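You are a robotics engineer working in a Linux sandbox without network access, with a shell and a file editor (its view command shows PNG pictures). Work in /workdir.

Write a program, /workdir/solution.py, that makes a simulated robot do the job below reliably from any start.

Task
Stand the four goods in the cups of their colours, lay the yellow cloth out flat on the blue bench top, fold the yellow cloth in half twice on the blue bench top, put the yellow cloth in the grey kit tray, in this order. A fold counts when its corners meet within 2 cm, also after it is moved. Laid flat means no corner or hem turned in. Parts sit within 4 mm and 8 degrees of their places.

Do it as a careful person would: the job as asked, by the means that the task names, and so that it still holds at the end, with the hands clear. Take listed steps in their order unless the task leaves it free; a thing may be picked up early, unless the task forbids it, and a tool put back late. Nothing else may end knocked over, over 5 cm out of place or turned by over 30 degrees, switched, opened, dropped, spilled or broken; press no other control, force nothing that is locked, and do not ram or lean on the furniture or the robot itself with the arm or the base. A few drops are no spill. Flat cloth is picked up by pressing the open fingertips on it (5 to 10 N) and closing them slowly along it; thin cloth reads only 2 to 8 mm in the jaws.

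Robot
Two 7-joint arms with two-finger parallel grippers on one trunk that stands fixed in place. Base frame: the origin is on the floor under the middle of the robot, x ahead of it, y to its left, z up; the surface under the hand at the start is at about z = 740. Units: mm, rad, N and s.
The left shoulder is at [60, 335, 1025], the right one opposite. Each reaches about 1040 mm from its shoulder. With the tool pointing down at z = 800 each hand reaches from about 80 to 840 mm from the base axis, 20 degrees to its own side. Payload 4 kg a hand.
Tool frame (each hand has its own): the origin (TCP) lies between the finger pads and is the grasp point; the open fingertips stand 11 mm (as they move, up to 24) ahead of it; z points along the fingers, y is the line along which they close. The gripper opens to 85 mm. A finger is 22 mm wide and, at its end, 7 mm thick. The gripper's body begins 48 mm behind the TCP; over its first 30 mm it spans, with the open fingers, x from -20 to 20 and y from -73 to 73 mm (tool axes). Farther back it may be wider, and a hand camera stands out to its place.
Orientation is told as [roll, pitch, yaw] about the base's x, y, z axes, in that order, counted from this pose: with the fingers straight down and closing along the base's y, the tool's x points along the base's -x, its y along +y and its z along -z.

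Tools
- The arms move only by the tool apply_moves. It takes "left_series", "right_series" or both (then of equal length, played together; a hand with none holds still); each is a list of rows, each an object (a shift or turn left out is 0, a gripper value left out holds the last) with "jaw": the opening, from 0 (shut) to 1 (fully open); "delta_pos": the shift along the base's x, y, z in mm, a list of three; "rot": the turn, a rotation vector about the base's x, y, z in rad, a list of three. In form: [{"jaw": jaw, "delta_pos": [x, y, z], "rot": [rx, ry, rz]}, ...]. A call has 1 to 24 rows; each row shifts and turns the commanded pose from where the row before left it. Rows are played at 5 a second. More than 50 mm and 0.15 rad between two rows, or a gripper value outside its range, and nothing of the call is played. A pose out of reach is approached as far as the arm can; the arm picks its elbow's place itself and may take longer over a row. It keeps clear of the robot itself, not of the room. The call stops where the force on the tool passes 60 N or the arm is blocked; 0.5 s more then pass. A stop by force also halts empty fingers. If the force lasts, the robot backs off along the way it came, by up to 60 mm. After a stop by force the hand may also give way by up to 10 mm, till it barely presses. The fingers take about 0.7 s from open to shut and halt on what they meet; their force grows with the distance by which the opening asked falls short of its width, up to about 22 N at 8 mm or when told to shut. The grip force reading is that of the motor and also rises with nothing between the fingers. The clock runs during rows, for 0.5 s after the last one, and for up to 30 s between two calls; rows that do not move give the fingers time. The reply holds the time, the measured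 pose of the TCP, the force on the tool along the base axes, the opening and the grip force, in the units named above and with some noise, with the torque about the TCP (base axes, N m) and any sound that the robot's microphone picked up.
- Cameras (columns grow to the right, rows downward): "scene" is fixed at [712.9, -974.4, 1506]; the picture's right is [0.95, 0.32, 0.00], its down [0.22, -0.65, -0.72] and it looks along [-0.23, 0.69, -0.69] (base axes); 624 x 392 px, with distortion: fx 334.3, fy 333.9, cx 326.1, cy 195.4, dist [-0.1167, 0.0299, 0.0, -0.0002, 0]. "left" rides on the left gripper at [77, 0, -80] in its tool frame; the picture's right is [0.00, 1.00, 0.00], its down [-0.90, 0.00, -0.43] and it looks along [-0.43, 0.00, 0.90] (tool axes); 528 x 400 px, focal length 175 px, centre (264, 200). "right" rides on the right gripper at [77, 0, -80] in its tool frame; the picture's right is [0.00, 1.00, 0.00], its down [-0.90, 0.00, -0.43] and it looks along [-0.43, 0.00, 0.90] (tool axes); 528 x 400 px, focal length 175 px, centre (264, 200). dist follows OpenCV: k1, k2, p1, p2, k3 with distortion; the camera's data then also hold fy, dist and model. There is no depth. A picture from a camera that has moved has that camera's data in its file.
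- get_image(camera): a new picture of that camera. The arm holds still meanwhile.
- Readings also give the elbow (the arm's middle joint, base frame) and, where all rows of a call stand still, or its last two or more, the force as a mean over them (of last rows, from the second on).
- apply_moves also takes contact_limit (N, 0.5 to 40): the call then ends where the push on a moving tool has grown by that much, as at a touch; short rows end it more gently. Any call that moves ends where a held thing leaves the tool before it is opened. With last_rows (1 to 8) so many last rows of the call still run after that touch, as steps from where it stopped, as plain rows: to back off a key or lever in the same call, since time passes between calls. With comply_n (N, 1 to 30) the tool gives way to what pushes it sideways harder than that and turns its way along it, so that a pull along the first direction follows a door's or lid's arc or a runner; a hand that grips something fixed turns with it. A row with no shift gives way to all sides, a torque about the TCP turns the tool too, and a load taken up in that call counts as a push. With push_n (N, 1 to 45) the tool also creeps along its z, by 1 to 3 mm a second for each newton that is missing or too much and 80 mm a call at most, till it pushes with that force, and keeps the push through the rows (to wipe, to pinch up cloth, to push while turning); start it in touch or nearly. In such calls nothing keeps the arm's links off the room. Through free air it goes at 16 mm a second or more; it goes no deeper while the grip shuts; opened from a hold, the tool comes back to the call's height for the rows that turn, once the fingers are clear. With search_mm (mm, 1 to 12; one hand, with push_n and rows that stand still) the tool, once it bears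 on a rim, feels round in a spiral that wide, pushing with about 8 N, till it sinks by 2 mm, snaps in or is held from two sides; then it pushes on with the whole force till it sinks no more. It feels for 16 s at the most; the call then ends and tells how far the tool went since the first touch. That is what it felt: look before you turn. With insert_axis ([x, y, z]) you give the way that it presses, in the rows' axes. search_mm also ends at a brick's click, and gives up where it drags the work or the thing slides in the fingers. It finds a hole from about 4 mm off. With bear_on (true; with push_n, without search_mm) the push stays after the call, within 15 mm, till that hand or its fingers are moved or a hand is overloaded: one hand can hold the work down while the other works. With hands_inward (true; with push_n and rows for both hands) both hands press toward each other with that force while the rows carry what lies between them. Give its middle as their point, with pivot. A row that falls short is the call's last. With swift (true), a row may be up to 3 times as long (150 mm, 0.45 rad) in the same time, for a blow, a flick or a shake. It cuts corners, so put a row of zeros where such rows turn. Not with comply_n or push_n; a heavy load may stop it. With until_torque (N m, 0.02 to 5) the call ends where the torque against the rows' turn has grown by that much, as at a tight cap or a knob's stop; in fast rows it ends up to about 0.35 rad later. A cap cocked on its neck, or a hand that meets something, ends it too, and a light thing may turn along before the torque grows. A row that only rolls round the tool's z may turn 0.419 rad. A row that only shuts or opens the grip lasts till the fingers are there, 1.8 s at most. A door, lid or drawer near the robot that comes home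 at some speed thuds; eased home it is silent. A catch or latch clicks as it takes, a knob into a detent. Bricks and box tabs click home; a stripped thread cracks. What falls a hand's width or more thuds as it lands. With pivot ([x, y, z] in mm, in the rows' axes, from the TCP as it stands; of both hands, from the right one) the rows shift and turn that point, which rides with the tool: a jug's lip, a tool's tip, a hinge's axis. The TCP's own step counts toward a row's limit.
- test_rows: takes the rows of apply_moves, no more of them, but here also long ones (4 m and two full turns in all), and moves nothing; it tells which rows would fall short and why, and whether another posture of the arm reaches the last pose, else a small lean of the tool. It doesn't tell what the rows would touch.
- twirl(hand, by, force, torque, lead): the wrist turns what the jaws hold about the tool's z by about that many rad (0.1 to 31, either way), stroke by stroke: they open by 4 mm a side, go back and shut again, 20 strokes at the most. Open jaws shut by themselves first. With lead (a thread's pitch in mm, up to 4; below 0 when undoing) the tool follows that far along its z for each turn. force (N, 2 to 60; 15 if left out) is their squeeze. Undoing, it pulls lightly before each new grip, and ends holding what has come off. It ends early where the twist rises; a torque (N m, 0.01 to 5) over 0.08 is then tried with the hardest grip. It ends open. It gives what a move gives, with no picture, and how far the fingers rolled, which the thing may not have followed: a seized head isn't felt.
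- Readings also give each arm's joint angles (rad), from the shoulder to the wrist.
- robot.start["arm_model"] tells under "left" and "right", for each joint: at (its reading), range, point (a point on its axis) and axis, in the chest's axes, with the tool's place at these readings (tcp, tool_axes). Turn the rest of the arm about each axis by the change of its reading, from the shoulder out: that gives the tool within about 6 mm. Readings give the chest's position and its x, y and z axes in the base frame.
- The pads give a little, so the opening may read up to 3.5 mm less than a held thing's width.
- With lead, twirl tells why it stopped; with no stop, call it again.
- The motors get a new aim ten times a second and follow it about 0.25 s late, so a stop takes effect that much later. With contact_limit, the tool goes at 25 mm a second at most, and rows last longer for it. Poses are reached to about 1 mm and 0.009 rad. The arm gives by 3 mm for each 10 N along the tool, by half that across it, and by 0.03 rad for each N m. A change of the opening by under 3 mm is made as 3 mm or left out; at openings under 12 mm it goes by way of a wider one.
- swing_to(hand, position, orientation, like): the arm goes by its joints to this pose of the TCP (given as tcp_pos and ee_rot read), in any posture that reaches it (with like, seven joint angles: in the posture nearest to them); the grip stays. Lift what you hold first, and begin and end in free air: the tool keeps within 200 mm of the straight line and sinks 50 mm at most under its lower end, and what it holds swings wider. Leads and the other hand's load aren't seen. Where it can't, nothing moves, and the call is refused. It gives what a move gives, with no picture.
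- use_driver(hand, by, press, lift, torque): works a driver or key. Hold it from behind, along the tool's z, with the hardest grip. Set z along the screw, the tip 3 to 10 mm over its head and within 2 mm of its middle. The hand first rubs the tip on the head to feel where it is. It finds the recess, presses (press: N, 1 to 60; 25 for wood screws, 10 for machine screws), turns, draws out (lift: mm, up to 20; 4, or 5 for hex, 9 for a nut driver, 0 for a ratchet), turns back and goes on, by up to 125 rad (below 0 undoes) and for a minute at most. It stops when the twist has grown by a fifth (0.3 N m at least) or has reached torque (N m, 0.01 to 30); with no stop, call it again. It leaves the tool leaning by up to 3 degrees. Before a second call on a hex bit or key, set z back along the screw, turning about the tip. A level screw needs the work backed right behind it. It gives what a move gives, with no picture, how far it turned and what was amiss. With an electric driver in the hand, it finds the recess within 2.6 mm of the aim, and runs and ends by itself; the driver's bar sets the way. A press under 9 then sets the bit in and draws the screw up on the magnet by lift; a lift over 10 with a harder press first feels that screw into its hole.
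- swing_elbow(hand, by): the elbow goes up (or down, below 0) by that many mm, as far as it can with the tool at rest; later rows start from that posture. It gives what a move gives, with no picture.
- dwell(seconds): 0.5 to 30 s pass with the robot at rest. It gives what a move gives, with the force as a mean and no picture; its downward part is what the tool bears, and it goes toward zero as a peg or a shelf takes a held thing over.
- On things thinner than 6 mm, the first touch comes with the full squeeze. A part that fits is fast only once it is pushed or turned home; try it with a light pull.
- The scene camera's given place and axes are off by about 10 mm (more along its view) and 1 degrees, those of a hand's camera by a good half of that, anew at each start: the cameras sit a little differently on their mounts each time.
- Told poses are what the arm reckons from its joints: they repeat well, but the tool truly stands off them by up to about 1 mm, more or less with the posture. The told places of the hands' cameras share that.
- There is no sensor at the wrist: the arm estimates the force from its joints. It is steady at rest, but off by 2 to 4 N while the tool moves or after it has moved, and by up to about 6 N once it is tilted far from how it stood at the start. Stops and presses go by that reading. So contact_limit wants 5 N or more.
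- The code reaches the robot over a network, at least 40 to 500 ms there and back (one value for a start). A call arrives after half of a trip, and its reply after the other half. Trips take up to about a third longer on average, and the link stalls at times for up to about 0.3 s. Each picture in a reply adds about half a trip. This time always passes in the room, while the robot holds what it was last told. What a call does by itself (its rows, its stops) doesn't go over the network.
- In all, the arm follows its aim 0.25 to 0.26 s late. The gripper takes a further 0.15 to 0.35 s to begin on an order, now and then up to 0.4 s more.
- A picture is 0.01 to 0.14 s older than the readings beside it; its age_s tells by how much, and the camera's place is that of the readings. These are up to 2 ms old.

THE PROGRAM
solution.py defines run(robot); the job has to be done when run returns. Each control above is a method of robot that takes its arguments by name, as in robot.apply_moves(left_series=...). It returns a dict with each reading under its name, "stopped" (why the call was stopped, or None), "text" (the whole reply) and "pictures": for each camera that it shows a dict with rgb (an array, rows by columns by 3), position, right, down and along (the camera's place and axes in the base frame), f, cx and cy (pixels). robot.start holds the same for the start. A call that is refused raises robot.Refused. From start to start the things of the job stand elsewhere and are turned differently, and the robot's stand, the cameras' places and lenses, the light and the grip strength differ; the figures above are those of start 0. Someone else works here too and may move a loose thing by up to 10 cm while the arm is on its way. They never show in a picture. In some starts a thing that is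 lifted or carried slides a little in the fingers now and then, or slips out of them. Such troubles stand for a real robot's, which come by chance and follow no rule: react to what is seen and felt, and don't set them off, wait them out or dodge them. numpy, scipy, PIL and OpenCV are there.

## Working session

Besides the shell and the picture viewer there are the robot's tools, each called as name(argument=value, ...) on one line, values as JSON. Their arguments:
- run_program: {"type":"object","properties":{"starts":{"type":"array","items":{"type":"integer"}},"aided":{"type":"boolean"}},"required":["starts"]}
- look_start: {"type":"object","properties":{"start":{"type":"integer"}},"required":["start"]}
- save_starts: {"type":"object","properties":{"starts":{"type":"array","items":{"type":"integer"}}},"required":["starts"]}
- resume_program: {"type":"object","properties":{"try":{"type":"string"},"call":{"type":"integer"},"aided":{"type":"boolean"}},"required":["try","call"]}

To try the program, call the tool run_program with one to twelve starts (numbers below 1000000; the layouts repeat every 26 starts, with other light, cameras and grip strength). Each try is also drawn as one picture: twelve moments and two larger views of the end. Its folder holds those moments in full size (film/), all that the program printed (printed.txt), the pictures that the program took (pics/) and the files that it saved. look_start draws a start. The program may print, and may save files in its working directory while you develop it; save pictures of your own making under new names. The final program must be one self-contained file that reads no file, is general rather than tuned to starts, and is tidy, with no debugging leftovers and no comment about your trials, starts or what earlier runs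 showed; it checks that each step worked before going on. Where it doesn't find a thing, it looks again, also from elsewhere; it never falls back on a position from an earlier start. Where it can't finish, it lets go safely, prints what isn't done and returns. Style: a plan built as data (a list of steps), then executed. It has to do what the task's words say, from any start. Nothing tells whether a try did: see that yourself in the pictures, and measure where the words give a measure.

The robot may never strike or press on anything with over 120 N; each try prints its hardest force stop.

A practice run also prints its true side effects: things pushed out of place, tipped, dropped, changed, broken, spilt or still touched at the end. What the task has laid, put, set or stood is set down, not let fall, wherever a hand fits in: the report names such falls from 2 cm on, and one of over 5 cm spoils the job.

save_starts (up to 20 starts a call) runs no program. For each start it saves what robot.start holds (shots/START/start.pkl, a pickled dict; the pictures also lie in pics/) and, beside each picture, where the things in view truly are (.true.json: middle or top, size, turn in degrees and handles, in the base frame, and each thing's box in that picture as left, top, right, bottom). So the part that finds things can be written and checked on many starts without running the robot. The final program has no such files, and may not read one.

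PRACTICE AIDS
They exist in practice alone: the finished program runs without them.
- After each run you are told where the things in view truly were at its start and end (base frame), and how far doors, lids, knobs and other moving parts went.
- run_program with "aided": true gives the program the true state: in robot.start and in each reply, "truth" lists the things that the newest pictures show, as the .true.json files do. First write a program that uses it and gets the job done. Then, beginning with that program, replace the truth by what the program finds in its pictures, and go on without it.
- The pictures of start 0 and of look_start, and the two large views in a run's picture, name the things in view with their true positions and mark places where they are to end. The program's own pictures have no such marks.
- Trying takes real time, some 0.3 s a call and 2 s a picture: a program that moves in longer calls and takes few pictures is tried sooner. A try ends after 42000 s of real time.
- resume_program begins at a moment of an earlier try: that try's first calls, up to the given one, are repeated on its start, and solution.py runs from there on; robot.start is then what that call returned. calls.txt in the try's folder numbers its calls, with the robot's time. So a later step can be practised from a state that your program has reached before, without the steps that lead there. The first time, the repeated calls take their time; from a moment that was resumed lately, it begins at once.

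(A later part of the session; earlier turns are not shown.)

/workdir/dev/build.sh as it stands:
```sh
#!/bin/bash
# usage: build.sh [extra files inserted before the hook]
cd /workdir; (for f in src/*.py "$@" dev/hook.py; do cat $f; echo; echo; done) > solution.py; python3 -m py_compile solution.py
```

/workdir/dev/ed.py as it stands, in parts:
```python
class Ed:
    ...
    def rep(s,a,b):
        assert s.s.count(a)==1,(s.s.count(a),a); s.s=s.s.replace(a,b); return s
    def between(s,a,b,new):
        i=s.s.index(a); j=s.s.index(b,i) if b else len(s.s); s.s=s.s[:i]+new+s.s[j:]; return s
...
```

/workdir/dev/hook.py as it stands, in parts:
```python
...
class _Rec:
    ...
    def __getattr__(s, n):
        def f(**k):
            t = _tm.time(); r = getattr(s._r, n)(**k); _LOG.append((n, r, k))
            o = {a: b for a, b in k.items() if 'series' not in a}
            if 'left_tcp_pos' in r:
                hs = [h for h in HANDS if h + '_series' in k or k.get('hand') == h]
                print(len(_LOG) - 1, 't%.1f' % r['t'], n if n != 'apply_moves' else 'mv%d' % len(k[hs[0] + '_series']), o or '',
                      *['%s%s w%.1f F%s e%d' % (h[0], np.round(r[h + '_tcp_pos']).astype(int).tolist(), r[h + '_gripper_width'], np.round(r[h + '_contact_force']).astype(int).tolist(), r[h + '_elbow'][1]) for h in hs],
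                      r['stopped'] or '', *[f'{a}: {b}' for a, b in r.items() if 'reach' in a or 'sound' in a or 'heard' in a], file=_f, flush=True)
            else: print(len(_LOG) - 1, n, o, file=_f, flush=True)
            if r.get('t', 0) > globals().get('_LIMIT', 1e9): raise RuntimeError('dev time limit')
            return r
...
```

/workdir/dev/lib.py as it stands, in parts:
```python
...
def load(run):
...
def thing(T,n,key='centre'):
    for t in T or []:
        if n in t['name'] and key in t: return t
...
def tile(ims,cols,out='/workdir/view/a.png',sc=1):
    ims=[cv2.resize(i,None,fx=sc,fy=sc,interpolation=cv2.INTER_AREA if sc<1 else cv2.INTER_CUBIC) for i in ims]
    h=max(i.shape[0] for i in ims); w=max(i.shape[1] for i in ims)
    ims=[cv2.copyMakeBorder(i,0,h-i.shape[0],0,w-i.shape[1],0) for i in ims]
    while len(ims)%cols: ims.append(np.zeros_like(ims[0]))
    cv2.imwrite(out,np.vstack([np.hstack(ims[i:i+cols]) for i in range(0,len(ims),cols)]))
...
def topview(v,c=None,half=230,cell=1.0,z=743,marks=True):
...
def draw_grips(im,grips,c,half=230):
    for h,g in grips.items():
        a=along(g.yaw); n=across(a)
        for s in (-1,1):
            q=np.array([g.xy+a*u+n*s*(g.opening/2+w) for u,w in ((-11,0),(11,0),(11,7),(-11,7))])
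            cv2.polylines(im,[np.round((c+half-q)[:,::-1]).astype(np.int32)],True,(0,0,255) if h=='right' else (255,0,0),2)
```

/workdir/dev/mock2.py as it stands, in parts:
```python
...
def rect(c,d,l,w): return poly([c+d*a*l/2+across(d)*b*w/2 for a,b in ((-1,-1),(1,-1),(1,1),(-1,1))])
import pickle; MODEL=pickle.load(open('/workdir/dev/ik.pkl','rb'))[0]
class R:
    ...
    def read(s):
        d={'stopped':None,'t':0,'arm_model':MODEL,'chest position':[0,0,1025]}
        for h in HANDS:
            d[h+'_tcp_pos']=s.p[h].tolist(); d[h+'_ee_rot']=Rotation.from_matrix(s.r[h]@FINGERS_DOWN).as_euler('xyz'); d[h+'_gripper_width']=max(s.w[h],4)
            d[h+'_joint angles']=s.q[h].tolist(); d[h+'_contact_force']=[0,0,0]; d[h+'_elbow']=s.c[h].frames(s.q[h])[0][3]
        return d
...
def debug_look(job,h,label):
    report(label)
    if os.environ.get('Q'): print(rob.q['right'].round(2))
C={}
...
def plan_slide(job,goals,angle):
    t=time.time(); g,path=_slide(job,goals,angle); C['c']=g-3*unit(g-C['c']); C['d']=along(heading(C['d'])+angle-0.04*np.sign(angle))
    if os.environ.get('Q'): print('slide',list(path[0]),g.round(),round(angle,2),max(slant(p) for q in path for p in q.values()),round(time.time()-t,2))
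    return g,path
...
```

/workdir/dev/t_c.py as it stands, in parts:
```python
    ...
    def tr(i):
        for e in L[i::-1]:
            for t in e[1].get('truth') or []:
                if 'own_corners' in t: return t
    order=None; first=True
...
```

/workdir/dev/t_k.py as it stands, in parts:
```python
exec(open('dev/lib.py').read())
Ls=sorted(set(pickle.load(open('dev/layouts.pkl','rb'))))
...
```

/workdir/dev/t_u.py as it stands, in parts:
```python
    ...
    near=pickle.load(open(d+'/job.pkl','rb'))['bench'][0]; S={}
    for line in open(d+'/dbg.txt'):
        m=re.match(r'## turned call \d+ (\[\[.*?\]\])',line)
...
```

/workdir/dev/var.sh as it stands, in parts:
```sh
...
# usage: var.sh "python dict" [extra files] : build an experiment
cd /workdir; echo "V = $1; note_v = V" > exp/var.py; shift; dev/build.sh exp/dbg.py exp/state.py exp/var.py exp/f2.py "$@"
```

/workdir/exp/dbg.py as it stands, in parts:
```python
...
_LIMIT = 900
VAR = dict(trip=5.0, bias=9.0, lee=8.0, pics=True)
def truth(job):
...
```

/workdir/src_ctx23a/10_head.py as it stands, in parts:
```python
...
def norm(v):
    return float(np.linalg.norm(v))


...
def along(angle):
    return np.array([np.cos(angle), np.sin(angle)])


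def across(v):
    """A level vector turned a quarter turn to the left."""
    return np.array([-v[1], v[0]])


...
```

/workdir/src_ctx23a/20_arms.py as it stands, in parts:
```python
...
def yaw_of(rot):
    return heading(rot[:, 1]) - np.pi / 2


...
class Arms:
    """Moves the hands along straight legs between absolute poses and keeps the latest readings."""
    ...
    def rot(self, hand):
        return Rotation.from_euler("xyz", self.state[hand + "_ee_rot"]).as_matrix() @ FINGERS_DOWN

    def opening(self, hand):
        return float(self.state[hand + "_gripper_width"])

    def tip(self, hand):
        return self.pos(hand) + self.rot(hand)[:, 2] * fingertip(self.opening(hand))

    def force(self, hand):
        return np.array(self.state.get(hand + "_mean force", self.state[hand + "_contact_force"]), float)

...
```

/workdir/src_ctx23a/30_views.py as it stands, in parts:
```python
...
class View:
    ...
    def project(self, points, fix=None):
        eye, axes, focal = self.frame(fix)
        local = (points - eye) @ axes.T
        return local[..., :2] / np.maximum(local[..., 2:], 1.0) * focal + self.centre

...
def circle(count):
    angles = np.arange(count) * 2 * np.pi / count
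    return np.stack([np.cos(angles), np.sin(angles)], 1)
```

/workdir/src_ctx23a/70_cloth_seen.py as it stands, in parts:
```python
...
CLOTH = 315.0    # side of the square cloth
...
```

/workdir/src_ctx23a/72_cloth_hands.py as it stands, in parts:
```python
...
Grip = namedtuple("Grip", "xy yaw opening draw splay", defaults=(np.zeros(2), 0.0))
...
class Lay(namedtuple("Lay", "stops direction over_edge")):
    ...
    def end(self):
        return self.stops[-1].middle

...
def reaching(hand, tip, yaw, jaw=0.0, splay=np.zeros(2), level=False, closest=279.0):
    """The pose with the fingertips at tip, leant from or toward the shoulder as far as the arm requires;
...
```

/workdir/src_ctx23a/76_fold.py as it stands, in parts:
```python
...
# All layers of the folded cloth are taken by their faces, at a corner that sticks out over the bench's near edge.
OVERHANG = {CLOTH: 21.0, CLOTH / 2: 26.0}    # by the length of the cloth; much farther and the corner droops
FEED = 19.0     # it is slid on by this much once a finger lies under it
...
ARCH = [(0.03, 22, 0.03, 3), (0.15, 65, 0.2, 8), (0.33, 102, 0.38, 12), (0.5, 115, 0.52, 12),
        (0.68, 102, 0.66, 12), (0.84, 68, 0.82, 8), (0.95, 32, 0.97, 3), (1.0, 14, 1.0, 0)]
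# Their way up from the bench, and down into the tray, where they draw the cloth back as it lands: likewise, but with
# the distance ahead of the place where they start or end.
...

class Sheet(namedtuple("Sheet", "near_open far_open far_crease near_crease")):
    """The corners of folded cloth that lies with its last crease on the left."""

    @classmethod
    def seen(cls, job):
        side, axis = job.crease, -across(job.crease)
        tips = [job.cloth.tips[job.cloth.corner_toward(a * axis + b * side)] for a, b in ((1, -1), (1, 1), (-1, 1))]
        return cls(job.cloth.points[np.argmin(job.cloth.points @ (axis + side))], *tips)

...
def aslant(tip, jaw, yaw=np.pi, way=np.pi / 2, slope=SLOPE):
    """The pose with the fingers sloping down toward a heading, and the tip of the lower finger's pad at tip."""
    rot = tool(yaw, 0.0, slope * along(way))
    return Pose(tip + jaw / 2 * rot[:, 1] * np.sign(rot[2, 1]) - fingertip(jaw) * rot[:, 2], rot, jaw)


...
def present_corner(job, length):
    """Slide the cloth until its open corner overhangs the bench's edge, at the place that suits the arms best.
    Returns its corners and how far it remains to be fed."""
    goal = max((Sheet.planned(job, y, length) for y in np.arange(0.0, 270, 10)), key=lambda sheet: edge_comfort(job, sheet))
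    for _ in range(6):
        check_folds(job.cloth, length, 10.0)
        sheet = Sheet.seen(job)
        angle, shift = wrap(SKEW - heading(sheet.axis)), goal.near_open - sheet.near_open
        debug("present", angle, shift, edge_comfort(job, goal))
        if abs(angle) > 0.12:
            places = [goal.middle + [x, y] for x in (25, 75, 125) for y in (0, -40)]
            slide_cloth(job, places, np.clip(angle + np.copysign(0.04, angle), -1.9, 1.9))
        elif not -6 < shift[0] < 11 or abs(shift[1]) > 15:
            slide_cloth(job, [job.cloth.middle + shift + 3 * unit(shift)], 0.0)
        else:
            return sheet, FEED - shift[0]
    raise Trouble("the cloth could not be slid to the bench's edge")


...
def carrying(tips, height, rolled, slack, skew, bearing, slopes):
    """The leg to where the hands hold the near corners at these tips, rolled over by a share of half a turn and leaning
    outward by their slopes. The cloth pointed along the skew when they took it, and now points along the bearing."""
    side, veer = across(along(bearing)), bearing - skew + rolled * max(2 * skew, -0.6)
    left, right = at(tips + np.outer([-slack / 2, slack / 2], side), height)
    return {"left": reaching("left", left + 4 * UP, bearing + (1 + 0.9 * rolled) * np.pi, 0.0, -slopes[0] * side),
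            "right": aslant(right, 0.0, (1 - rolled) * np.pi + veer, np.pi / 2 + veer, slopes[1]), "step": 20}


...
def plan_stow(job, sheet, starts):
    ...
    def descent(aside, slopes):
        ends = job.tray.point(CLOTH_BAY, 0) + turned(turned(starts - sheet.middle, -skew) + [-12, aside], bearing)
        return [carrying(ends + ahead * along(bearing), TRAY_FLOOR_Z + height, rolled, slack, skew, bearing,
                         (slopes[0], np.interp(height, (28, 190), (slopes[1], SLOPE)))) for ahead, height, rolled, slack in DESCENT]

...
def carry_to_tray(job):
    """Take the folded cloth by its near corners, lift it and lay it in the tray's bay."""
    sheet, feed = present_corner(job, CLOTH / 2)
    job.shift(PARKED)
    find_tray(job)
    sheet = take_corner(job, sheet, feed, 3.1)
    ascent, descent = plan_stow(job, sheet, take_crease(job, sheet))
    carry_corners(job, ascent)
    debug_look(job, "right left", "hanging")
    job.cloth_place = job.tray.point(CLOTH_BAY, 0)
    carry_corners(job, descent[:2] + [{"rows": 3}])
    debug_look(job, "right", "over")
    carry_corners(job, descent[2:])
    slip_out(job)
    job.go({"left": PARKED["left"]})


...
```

```bash
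cd /workdir && cat > dev/t_z.py <<'EOF'
# usage: t_z.py label nth(0 fold2,1 stow) half zoom RUN... : crops round the true corners
import sys,re; sys.path.insert(0,'/workdir/dev'); from lib import *
label,nth,half,zoom=sys.argv[1],int(sys.argv[2]),int(sys.argv[3]),float(sys.argv[4]); ims=[]
for d in sorted(sum((glob.glob('/workdir/runs/%s*'%a) for a in sys.argv[5:]),[])):
    calls=[int(x) for x in re.findall(r'## (?:res )?%s call (\d+)'%label,open(d+'/dbg.txt').read())]
    if len(calls)<=nth: continue
    L,cams,V=load(os.path.basename(d))
    for v in V:
        if v.i==calls[nth]:
            c=np.array(thing(v.truth,'cloth')['own_corners']); p=v.project(c); m=np.clip(np.median(p,0).astype(int),half,v.size-half)
            im=cv2.resize(bgr(v)[m[1]-half:m[1]+half,m[0]-half:m[0]+half],None,fx=zoom,fy=zoom,interpolation=cv2.INTER_CUBIC)
            for q in p: cv2.circle(im,tuple(int(x) for x in (q-m+half+0.5)*zoom),2,(0,0,255),1)
            cv2.putText(im,'%s #%d e%.0f %s'%(d[-3:],v.i,np.linalg.norm(c[:,None]-c,axis=2).max(),(v.eye-c.mean(0)).round().astype(int)),(4,14),0,0.5,(255,255,255),1); ims.append(im)
tile(ims,int(1600/(2*half*zoom)))
EOF
python3 dev/t_z.py out 0 90 2.2 098
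```

```text
(no output)
```

View /workdir/view/a.png

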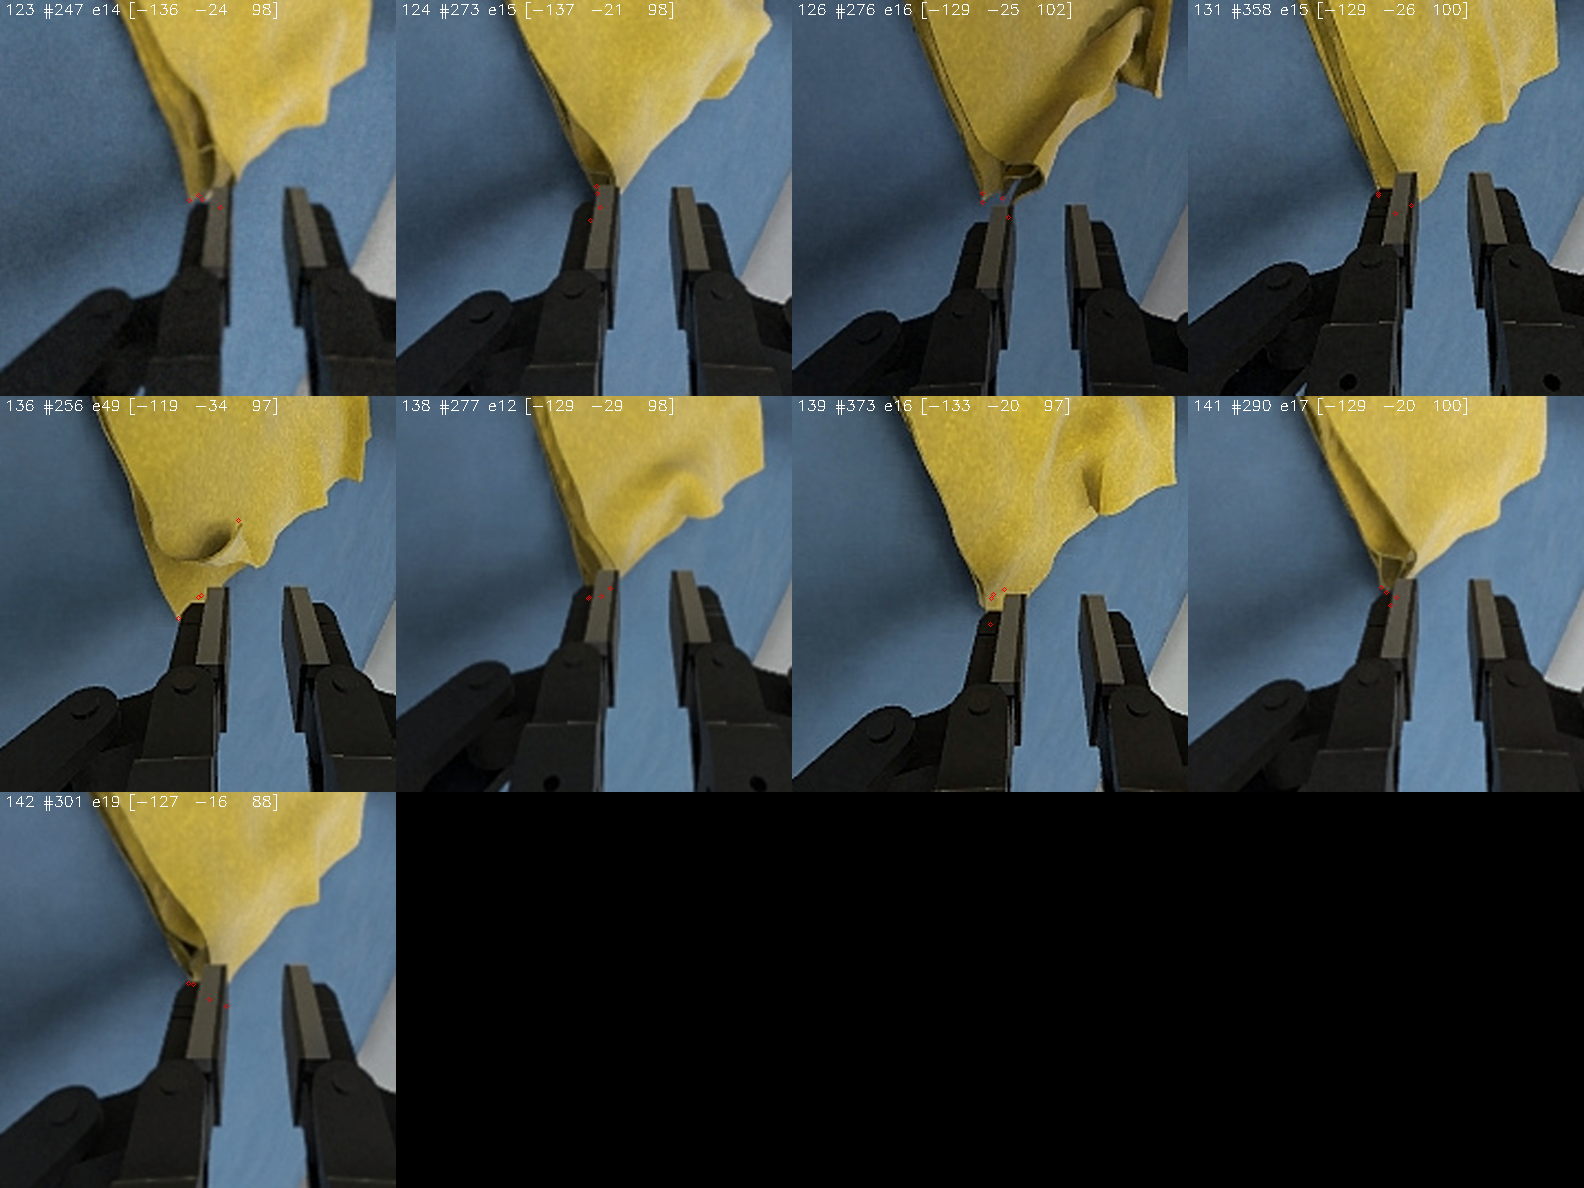

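```bash
cd /workdir && cat > dev/t_sc.py <<'EOF'
import sys,re; sys.path.insert(0,'/workdir/dev'); from lib import *
ims=[]
for d in sorted(glob.glob('/workdir/runs/%s*'%sys.argv[1])):
    txt=open(d+'/dbg.txt').read(); T=[int(x) for x in re.findall(r'## res taken call (\d+)',txt)]; P=[int(x) for x in re.findall(r'## res pinched call (\d+)',txt)]
    if not P: continue
    L,cams,V=load(os.path.basename(d))
    for a,b in list(zip(T,P))[:1]:
        for i in range(a,b):
            if 'push_n' in L[i][2]:
                v=[v for v in V if v.i<i and v.hand=='left'][-1]; r=L[i-1][1]; A=Arms.__new__(Arms); A.state=r
                g=Grip(A.tip('left')[:2],yaw_of(A.rot('left')),A.opening('left')); z0=A.tip('left')[2]; f0=A.force('left')
                im=topview(v,g.xy,60,marks=False); draw_grips(im,{'left':g},g.xy,60); im=cv2.resize(im,None,fx=2.2,fy=2.2)
                A.state=L[i][1]; cv2.putText(im,'%s w%.1f'%(d[-3:],A.opening('left')),(4,14),0,0.5,(255,255,255),1); ims.append(im)
                print(d[-3:],i,'w',A.opening('left'),'z0 %.1f z %.1f'%(z0,A.tip('left')[2]),'F0',f0,'F',A.force('left'),'push',round(L[i][2]['push_n'],1),'tilt',A.rot('left')[2,:2].round(3),'dt %.1f'%(L[i][1]['t']-r['t']),'top',thing(v.truth,'cloth')['top_z'])
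tile(ims,6)
EOF
python3 dev/t_sc.py 098
```

```text
123 237 w 2.0 z0 746.4 z 742.4 F0 [ 0.5 -0.4 -0.7] F [0.47 1.06 6.  ] push 7.0 tilt [ 0.   -0.01] dt 1.9 top 750.0
124 262 w 3.5 z0 747.1 z 744.2 F0 [ 0.6 -2.   0.5] F [3.01 0.05 7.62] push 7.5 tilt [-0.07 -0.  ] dt 2.0 top 755.0
126 251 w 0.0 z0 746.1 z 741.9 F0 [ 0.   0.  -0.4] F [0.96 0.93 5.06] push 7.0 tilt [-0.   -0.01] dt 2.1 top 760.0
126 258 w 0.0 z0 745.9 z 741.7 F0 [ 0.7 -0.2  0. ] F [1.79 2.9  6.04] push 8.0 tilt [ 0.   -0.01] dt 2.2 top 766.0
126 265 w 3.0 z0 746.7 z 741.7 F0 [ 0.  -0.3 -0.5] F [ 0.7   6.07 12.17] push 12.0 tilt [ 0.   -0.01] dt 2.5 top 766.0
131 349 w 2.5 z0 746.2 z 742.5 F0 [-0.2  0.9  0.5] F [0.13 2.06 5.98] push 7.5 tilt [-0. -0.] dt 1.8 top 753.0
136 236 w 0.0 z0 748.3 z 743.3 F0 [ 0.4 -0.2  1.5] F [-0.24  1.82  1.59] push 8.5 tilt [-0.16 -0.  ] dt 2.1 top 758.0
136 237 w 0.0 z0 743.3 z 743.0 F0 [-0.24  1.82  1.59] F [-0.82  1.22  7.66] push 8.5 tilt [-0.16 -0.  ] dt 1.5 top 758.0
136 244 w 4.9 z0 747.8 z 742.7 F0 [0.9 0.5 1.1] F [1.46 4.54 8.42] push 9.1 tilt [-0.16 -0.01] dt 2.0 top 768.0
138 264 w 2.3 z0 746.1 z 741.7 F0 [-1.7  0.1  3.4] F [-0.19  1.99  7.82] push 10.0 tilt [ 0. -0.] dt 1.8 top 750.0
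139 354 w 0.0 z0 747.9 z 743.0 F0 [-1.1  0.6  0. ] F [0.1  2.21 5.34] push 7.0 tilt [-0.15  0.  ] dt 2.0 top 760.0
139 361 w 2.4 z0 747.8 z 743.1 F0 [-2.3  0.9  2.5] F [-0.84  1.69 10.34] push 10.5 tilt [-0.15 -0.  ] dt 2.8 top 773.0
141 281 w 2.3 z0 746.0 z 742.1 F0 [1.  0.7 0.9] F [0.35 3.59 6.08] push 7.9 tilt [0. 0.] dt 1.8 top 754.0
142 290 w 2.3 z0 747.3 z 742.3 F0 [ 1.4 -0.1  0.4] F [2.48 1.85 5.78] push 7.4 tilt [-0.07  0.  ] dt 1.8 top 752.0
```

View /workdir/view/a.png

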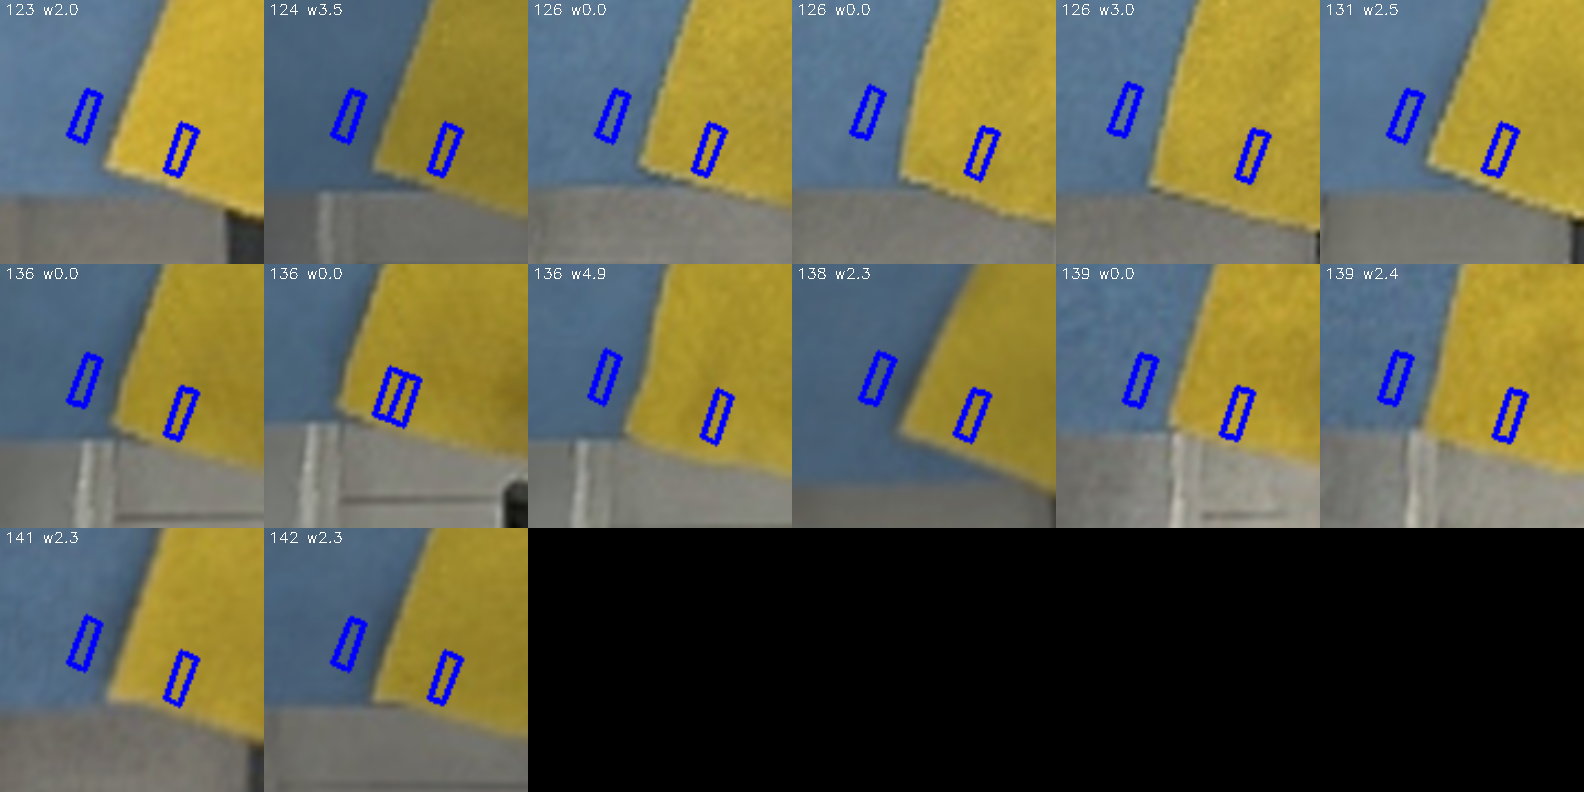

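```bash
cd /workdir && python3 - <<'EOF'
import sys; sys.path.insert(0,'dev')
from ed import Ed
with Ed('src/76_fold.py') as e:
    e.between('# Their way up from the bench','class Sheet','''# Their way up from the bench and down into the tray: likewise, but with the distance ahead of where they start or end.
# The halves of the hanging cloth gape; drawing it in over the tray's rim closes them.
ASCENT = [(9, 22, 0.03, 3), (47, 70, 0.2, 8), (95, 120, 0.42, 10), (130, 200, 0.62, 8)]
DESCENT = [(-235, 196, 0.65, 8), (-235, 165, 0.65, 8), (-190, 148, 0.65, 8), (-140, 120, 0.68, 8), (-90, 90, 0.75, 8),
           (-45, 56, 0.85, 6), (-12, 28, 0.97, 1), (0, 14, 1.0, -3)]
# The tries at pinching the crease: how far from its end, how deep, and with how many newtons.
SCOOPS = [(19.0, 27.0, 12.0), (21.0, 32.0, 15.0), (23.0, 38.0, 18.0)]


''')
    e.rep('(0.95, 32, 0.97, 3), (1.0, 14, 1.0, 0)]','(0.95, 32, 0.97, 1), (1.0, 14, 1.0, -3)]')
    e.rep('OVERHANG = {CLOTH: 21.0, CLOTH / 2: 26.0} ','OVERHANG = {CLOTH: 19.0, CLOTH / 2: 23.0} ')
    e.rep('+ 23]','+ (20 if norm(self.far_open - self.near_open) > 0.75 * CLOTH else 24)]')
    e.rep('np.clip(angle + np.copysign(0.04, angle), -1.9, 1.9)','np.clip(angle - 0.02, -1.9, 1.9)')
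    e.rep('''"right": aslant(right, 0.0, (1 - rolled) * np.pi + veer, np.pi / 2 + veer, slopes[1]), "step": 20}''','''"right": reaching("right", right, (1 - rolled) * np.pi + veer, 0.0, slopes[1] * across(along(veer))), "step": 20}''')
    e.rep('[-12, aside]','[8, aside]')
    e.rep('descent[:2] + [{"rows": 3}]','descent[:1] + [{"rows": 3}]'); e.rep('descent[2:]','descent[1:]')
with Ed('dev/mock2.py') as e: e.rep('+angle-0.04*np.sign(angle))','+angle+0.02)')
for f in ('exp/dbg.py','dev/lib.py'):
    with Ed(f) as e: e.rep('trip=5.0','trip=2.0')
EOF
grep -h present runs/098_*/dbg.txt | awk '{printf "%s ", $2} END{print ""}'; dev/build.sh exp/dbg.py && python3 dev/mock2.py 2>&1 | cut -c1-400
```

```text
1.18 -0.03 -0.04 -1.58 0.03 0.03 1.22 -0.03 -0.04 -1.64 0.03 0.02 1.17 -0.03 -0.04 -1.60 0.03 0.02 1.21 -0.03 -0.04 -1.58 0.03 0.03 1.21 -0.04 -0.03 -1.61 0.02 0.03 1.20 -0.02 -0.03 -1.53 0.04 0.04 1.18 -0.04 -0.04 -1.61 0.02 0.01 1.21 -0.02 -0.04 -1.59 0.03 0.02 1.14 -0.03 -0.03 -1.64 0.03 0.04 
216 544  pinched {'lq2': 15, 'lj4': 12}  y0 243 lean 0.24  down {'rj5': 6}   pinched {'lq2': 15, 'lj4': 14}  y0 185 lean 0.24 [12 (0.55, 0.1) 3]  hanging {'rj5': 14}   over {'lq2': 0, 'rj4': 13}   out {'rj7': -42}   up {'rj7': -50}   S {'rj7': -52} 
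216 544  pinched {'lj4': 13}  y0 203 lean 0.24  down {'rj5': 14}   under {'rj4': 14}   pinched {'lj4': 14}  y0 175 lean 0.24 [0 (0.55, 0.55) -1]  hanging {'rj5': 14}   over {'rj4': -21, 'rq2': 11, 'lj7': -7}   down {'lj7': -167, 'lq6': -49}   out {'lj7': -199, 'lq6': -46}   up {'lj7': -247, 'lq6': -42}   S {'lj7': -269, 'lq6': -113, 'lj5': 4, 'rj7': -52} 
266 494 y0 173 lean 0.16  under {'rj4': 14}  y0 135 lean 0.16 [0 (0.55, 0.55) -8]  over {'rj4': -6}   up {'lj7': 13}   S {'lj7': 7, 'rj7': -36} 
266 544 y0 173 lean 0.16 y0 175 lean 0.16 [12 (0.55, 0.55) 6]  over {'rj4': -9}   down {'lq6': -58, 'lj7': -266}   out {'lj7': -272, 'lq6': -58}   up {'lj7': -291, 'lq6': -71}   S {'lj7': -298, 'lq6': -113, 'lj5': -11, 'rj7': -44} 
316 494 y0 113 lean 0.08 y0 115 lean 0.08 [12 (0.55, 0.55) -9]  over {'rj4': 7}   down {'lj7': 11}   out {'lj7': 9}   up {'lj7': -1}   S {'lj7': -6, 'rj7': -44} 
316 544 y0 113 lean 0.08 y0 115 lean 0.08 [0 (0.55, 0.55) 16]  over {'rj4': 6}   up {'lj7': 7}   S {'lj7': 2, 'rj7': -45} 
316 644 y0 143 lean 0.08 y0 115 lean 0.08 [0 (0.55, 0.55) 16]  over {'rj4': 13}   S {'rj7': -48} 
366 494 y0 3 lean 0.00 y0 5 lean 0.00 [0 (0.3, 0.55) -4]  down {'lj7': -41}   out {'lj7': -43}   up {'lj7': -46}   S {'lj7': -47, 'rj7': -48} 
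366 544 y0 43 lean 0.00 y0 5 lean 0.00 [12 (0.55, 0.55) 12]  S {'rj7': -47} 
366 594 y0 93 lean 0.00 y0 35 lean 0.00 [0 (0.55, 0.55) 16]  S {'rj7': -48} 
416 494 y0 3 lean 0.00 y0 5 lean 0.00 [-12 (0.3, 0.55) -7]  down {'lj7': -40}   out {'lj7': -42}   up {'lj7': -45}   S {'lj7': -46, 'rj7': -46} 
416 544 y0 43 lean 0.00 y0 5 lean 0.00 [12 (0.55, 0.55) 1]  S {'rj7': -28} 
416 644 y0 143 lean 0.00 y0 85 lean 0.00 [0 (0.55, 0.55) 16]  S {'rj7': -43} 
```

```bash
cd /workdir && python3 - <<'EOF'
import sys; sys.path.insert(0,'dev')
from ed import Ed
with Ed('src/76_fold.py') as e:
    e.between('ASCENT = ','# The tries','''ASCENT = [(9, 22, 0.03, 3), (47, 70, 0.2, 8), (95, 120, 0.42, 10), (130, 200, 0.58, 8)]
DESCENT = [(-110, 200, 0.58, 8), (-235, 196, 0.58, 8), (-235, 165, 0.58, 8), (-190, 148, 0.6, 8), (-140, 120, 0.62, 8),
           (-90, 90, 0.66, 8), (-45, 56, 0.7, 6), (-12, 28, 0.76, 1), (0, 14, 0.8, -3)]
''')
    e.rep('descent[:1] + [{"rows": 3}]','descent[:2] + [{"rows": 3}]'); e.rep('descent[1:]','descent[2:]')
with Ed('dev/mock2.py') as e: e.rep("print(rob.q['right'].round(2))","print(label,rob.q['left'][3:].round(2),rob.q['right'][3:].round(2))")
EOF
dev/build.sh exp/dbg.py && python3 dev/mock2.py 2>&1 | cut -c1-400; Q=1 python3 dev/mock2.py 2>&1 | grep -oE "(over|down|up) \[.*" | awk 'NR%5!=2' | head -24
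```

```text
216 544  pinched {'lq2': 15, 'lj4': 12}  y0 243 lean 0.24  down {'rj5': 6}   pinched {'lq2': 15, 'lj4': 14}  y0 185 lean 0.24 [12 (0.55, 0.1) 3]  hanging {'rj5': 14}   over {'lq2': 7, 'rj4': 13}   S {'rj7': -49} 
216 544  pinched {'lj4': 13}  y0 203 lean 0.24  down {'rj5': 14}   under {'rj4': 14}   pinched {'lj4': 14}  y0 175 lean 0.24 [0 (0.55, 0.55) -2]  hanging {'rj5': 14}   over {'rj4': -2}   down {'lj7': -114, 'lq6': -50}   out {'lj7': -140, 'lq6': -47}   up {'lj7': -188, 'lq6': -41}   S {'lj7': -211, 'lq6': -113, 'lj5': 8} 
266 494 y0 173 lean 0.16  under {'rj4': 14}  y0 135 lean 0.16 [0 (0.55, 0.55) 16]  over {'rj4': 10} 
266 544 y0 173 lean 0.16 y0 175 lean 0.16 [0 (0.55, 0.55) 16]  over {'rj4': 10}   down {'lq6': -59, 'lj7': -218}   out {'lj7': -221, 'lq6': -56}   up {'lj7': -239, 'lq6': -69}   S {'lj7': -246, 'lq6': -113, 'lj5': -8} 
316 494 y0 113 lean 0.08 y0 115 lean 0.08 [0 (0.55, 0.55) 16]
316 544 y0 113 lean 0.08 y0 115 lean 0.08 [0 (0.55, 0.55) 16]
316 644 y0 143 lean 0.08 y0 115 lean 0.08 [0 (0.55, 0.55) 16]  S {'rj7': -47} 
366 494 y0 3 lean 0.00 y0 5 lean 0.00 [0 (0.55, 0.55) 16]
366 544 y0 43 lean 0.00 y0 5 lean 0.00 [0 (0.55, 0.55) 16]
366 594 y0 93 lean 0.00 y0 35 lean 0.00 [0 (0.55, 0.55) 16]
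416 494 y0 3 lean 0.00 y0 5 lean 0.00 [0 (0.55, 0.55) 16]
416 544 y0 43 lean 0.00 y0 5 lean 0.00 [0 (0.55, 0.55) 16]
416 644 y0 143 lean 0.00 y0 85 lean 0.00 [0 (0.55, 0.55) 16]
down [ 1.51 -0.67  1.23 -1.76] [ 2.07 -2.96  0.77 -1.6 ]
over [ 2.38 -0.72  0.38 -2.45] [ 2.41 -0.65  1.44 -0.8 ]
down [ 2.41 -2.09  0.61 -0.96] [ 2.28 -0.91  0.52 -2.19]
up [ 2.39 -1.43  0.46 -1.63] [ 2.18 -0.52  0.8  -2.58]
down [ 1.56 -0.95  1.36 -1.62] [ 2.16 -2.94  0.84 -1.5 ]
over [ 1.85 -0.28  0.39 -2.89] [ 2.34 -0.13  1.41 -0.14]
down [ 1.86  1.03 -0.25 -4.27] [ 2.31 -0.98  0.8  -1.  ]
up [ 1.92  1.7  -0.31 -5.01] [ 2.22 -0.69  1.05 -1.29]
down [ 1.37 -0.98  1.42 -1.77] [ 2.09 -2.84  0.74 -1.38]
over [ 1.67 -0.74  0.58 -2.44] [ 2.17 -0.28  1.54 -0.08]
down [ 1.48 -1.2   0.58 -2.27] [ 2.07 -0.73  0.82 -1.29]
up [ 1.52 -1.05  0.71 -2.44] [ 2.   -0.58  1.09 -1.46]
down [ 1.37 -0.98  1.42 -1.76] [ 2.09 -2.86  0.73 -1.35]
over [ 1.83 -0.71  0.5  -2.4 ] [ 2.32 -0.28  1.45 -0.16]
down [ 1.64  2.02 -0.42 -5.31] [ 2.18 -1.05  0.98 -1.05]
up [ 1.66  2.19 -0.59 -5.53] [ 2.11 -0.8   1.16 -1.3 ]
down [ 1.14 -0.75  1.3  -2.07] [ 2.04 -2.56  0.69 -1.51]
over [ 1.62 -0.44  0.53 -2.59] [ 2.11 -0.31  1.48 -0.44]
down [ 1.34 -0.76  0.5  -2.53] [ 1.94 -0.74  0.89 -1.39]
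up [ 1.38 -0.69  0.65 -2.63] [ 1.87 -0.62  1.13 -1.54]
down [ 1.14 -0.76  1.31 -2.07] [ 2.04 -2.56  0.69 -1.51]
over [ 1.8  -0.88  0.61 -2.17] [ 2.24 -0.35  1.4  -0.46]
down [ 1.52 -1.34  0.73 -2.09] [ 2.03 -0.82  0.8  -1.41]
up [ 1.53 -0.79  0.62 -2.47] [ 1.96 -0.66  1.05 -1.58]
```

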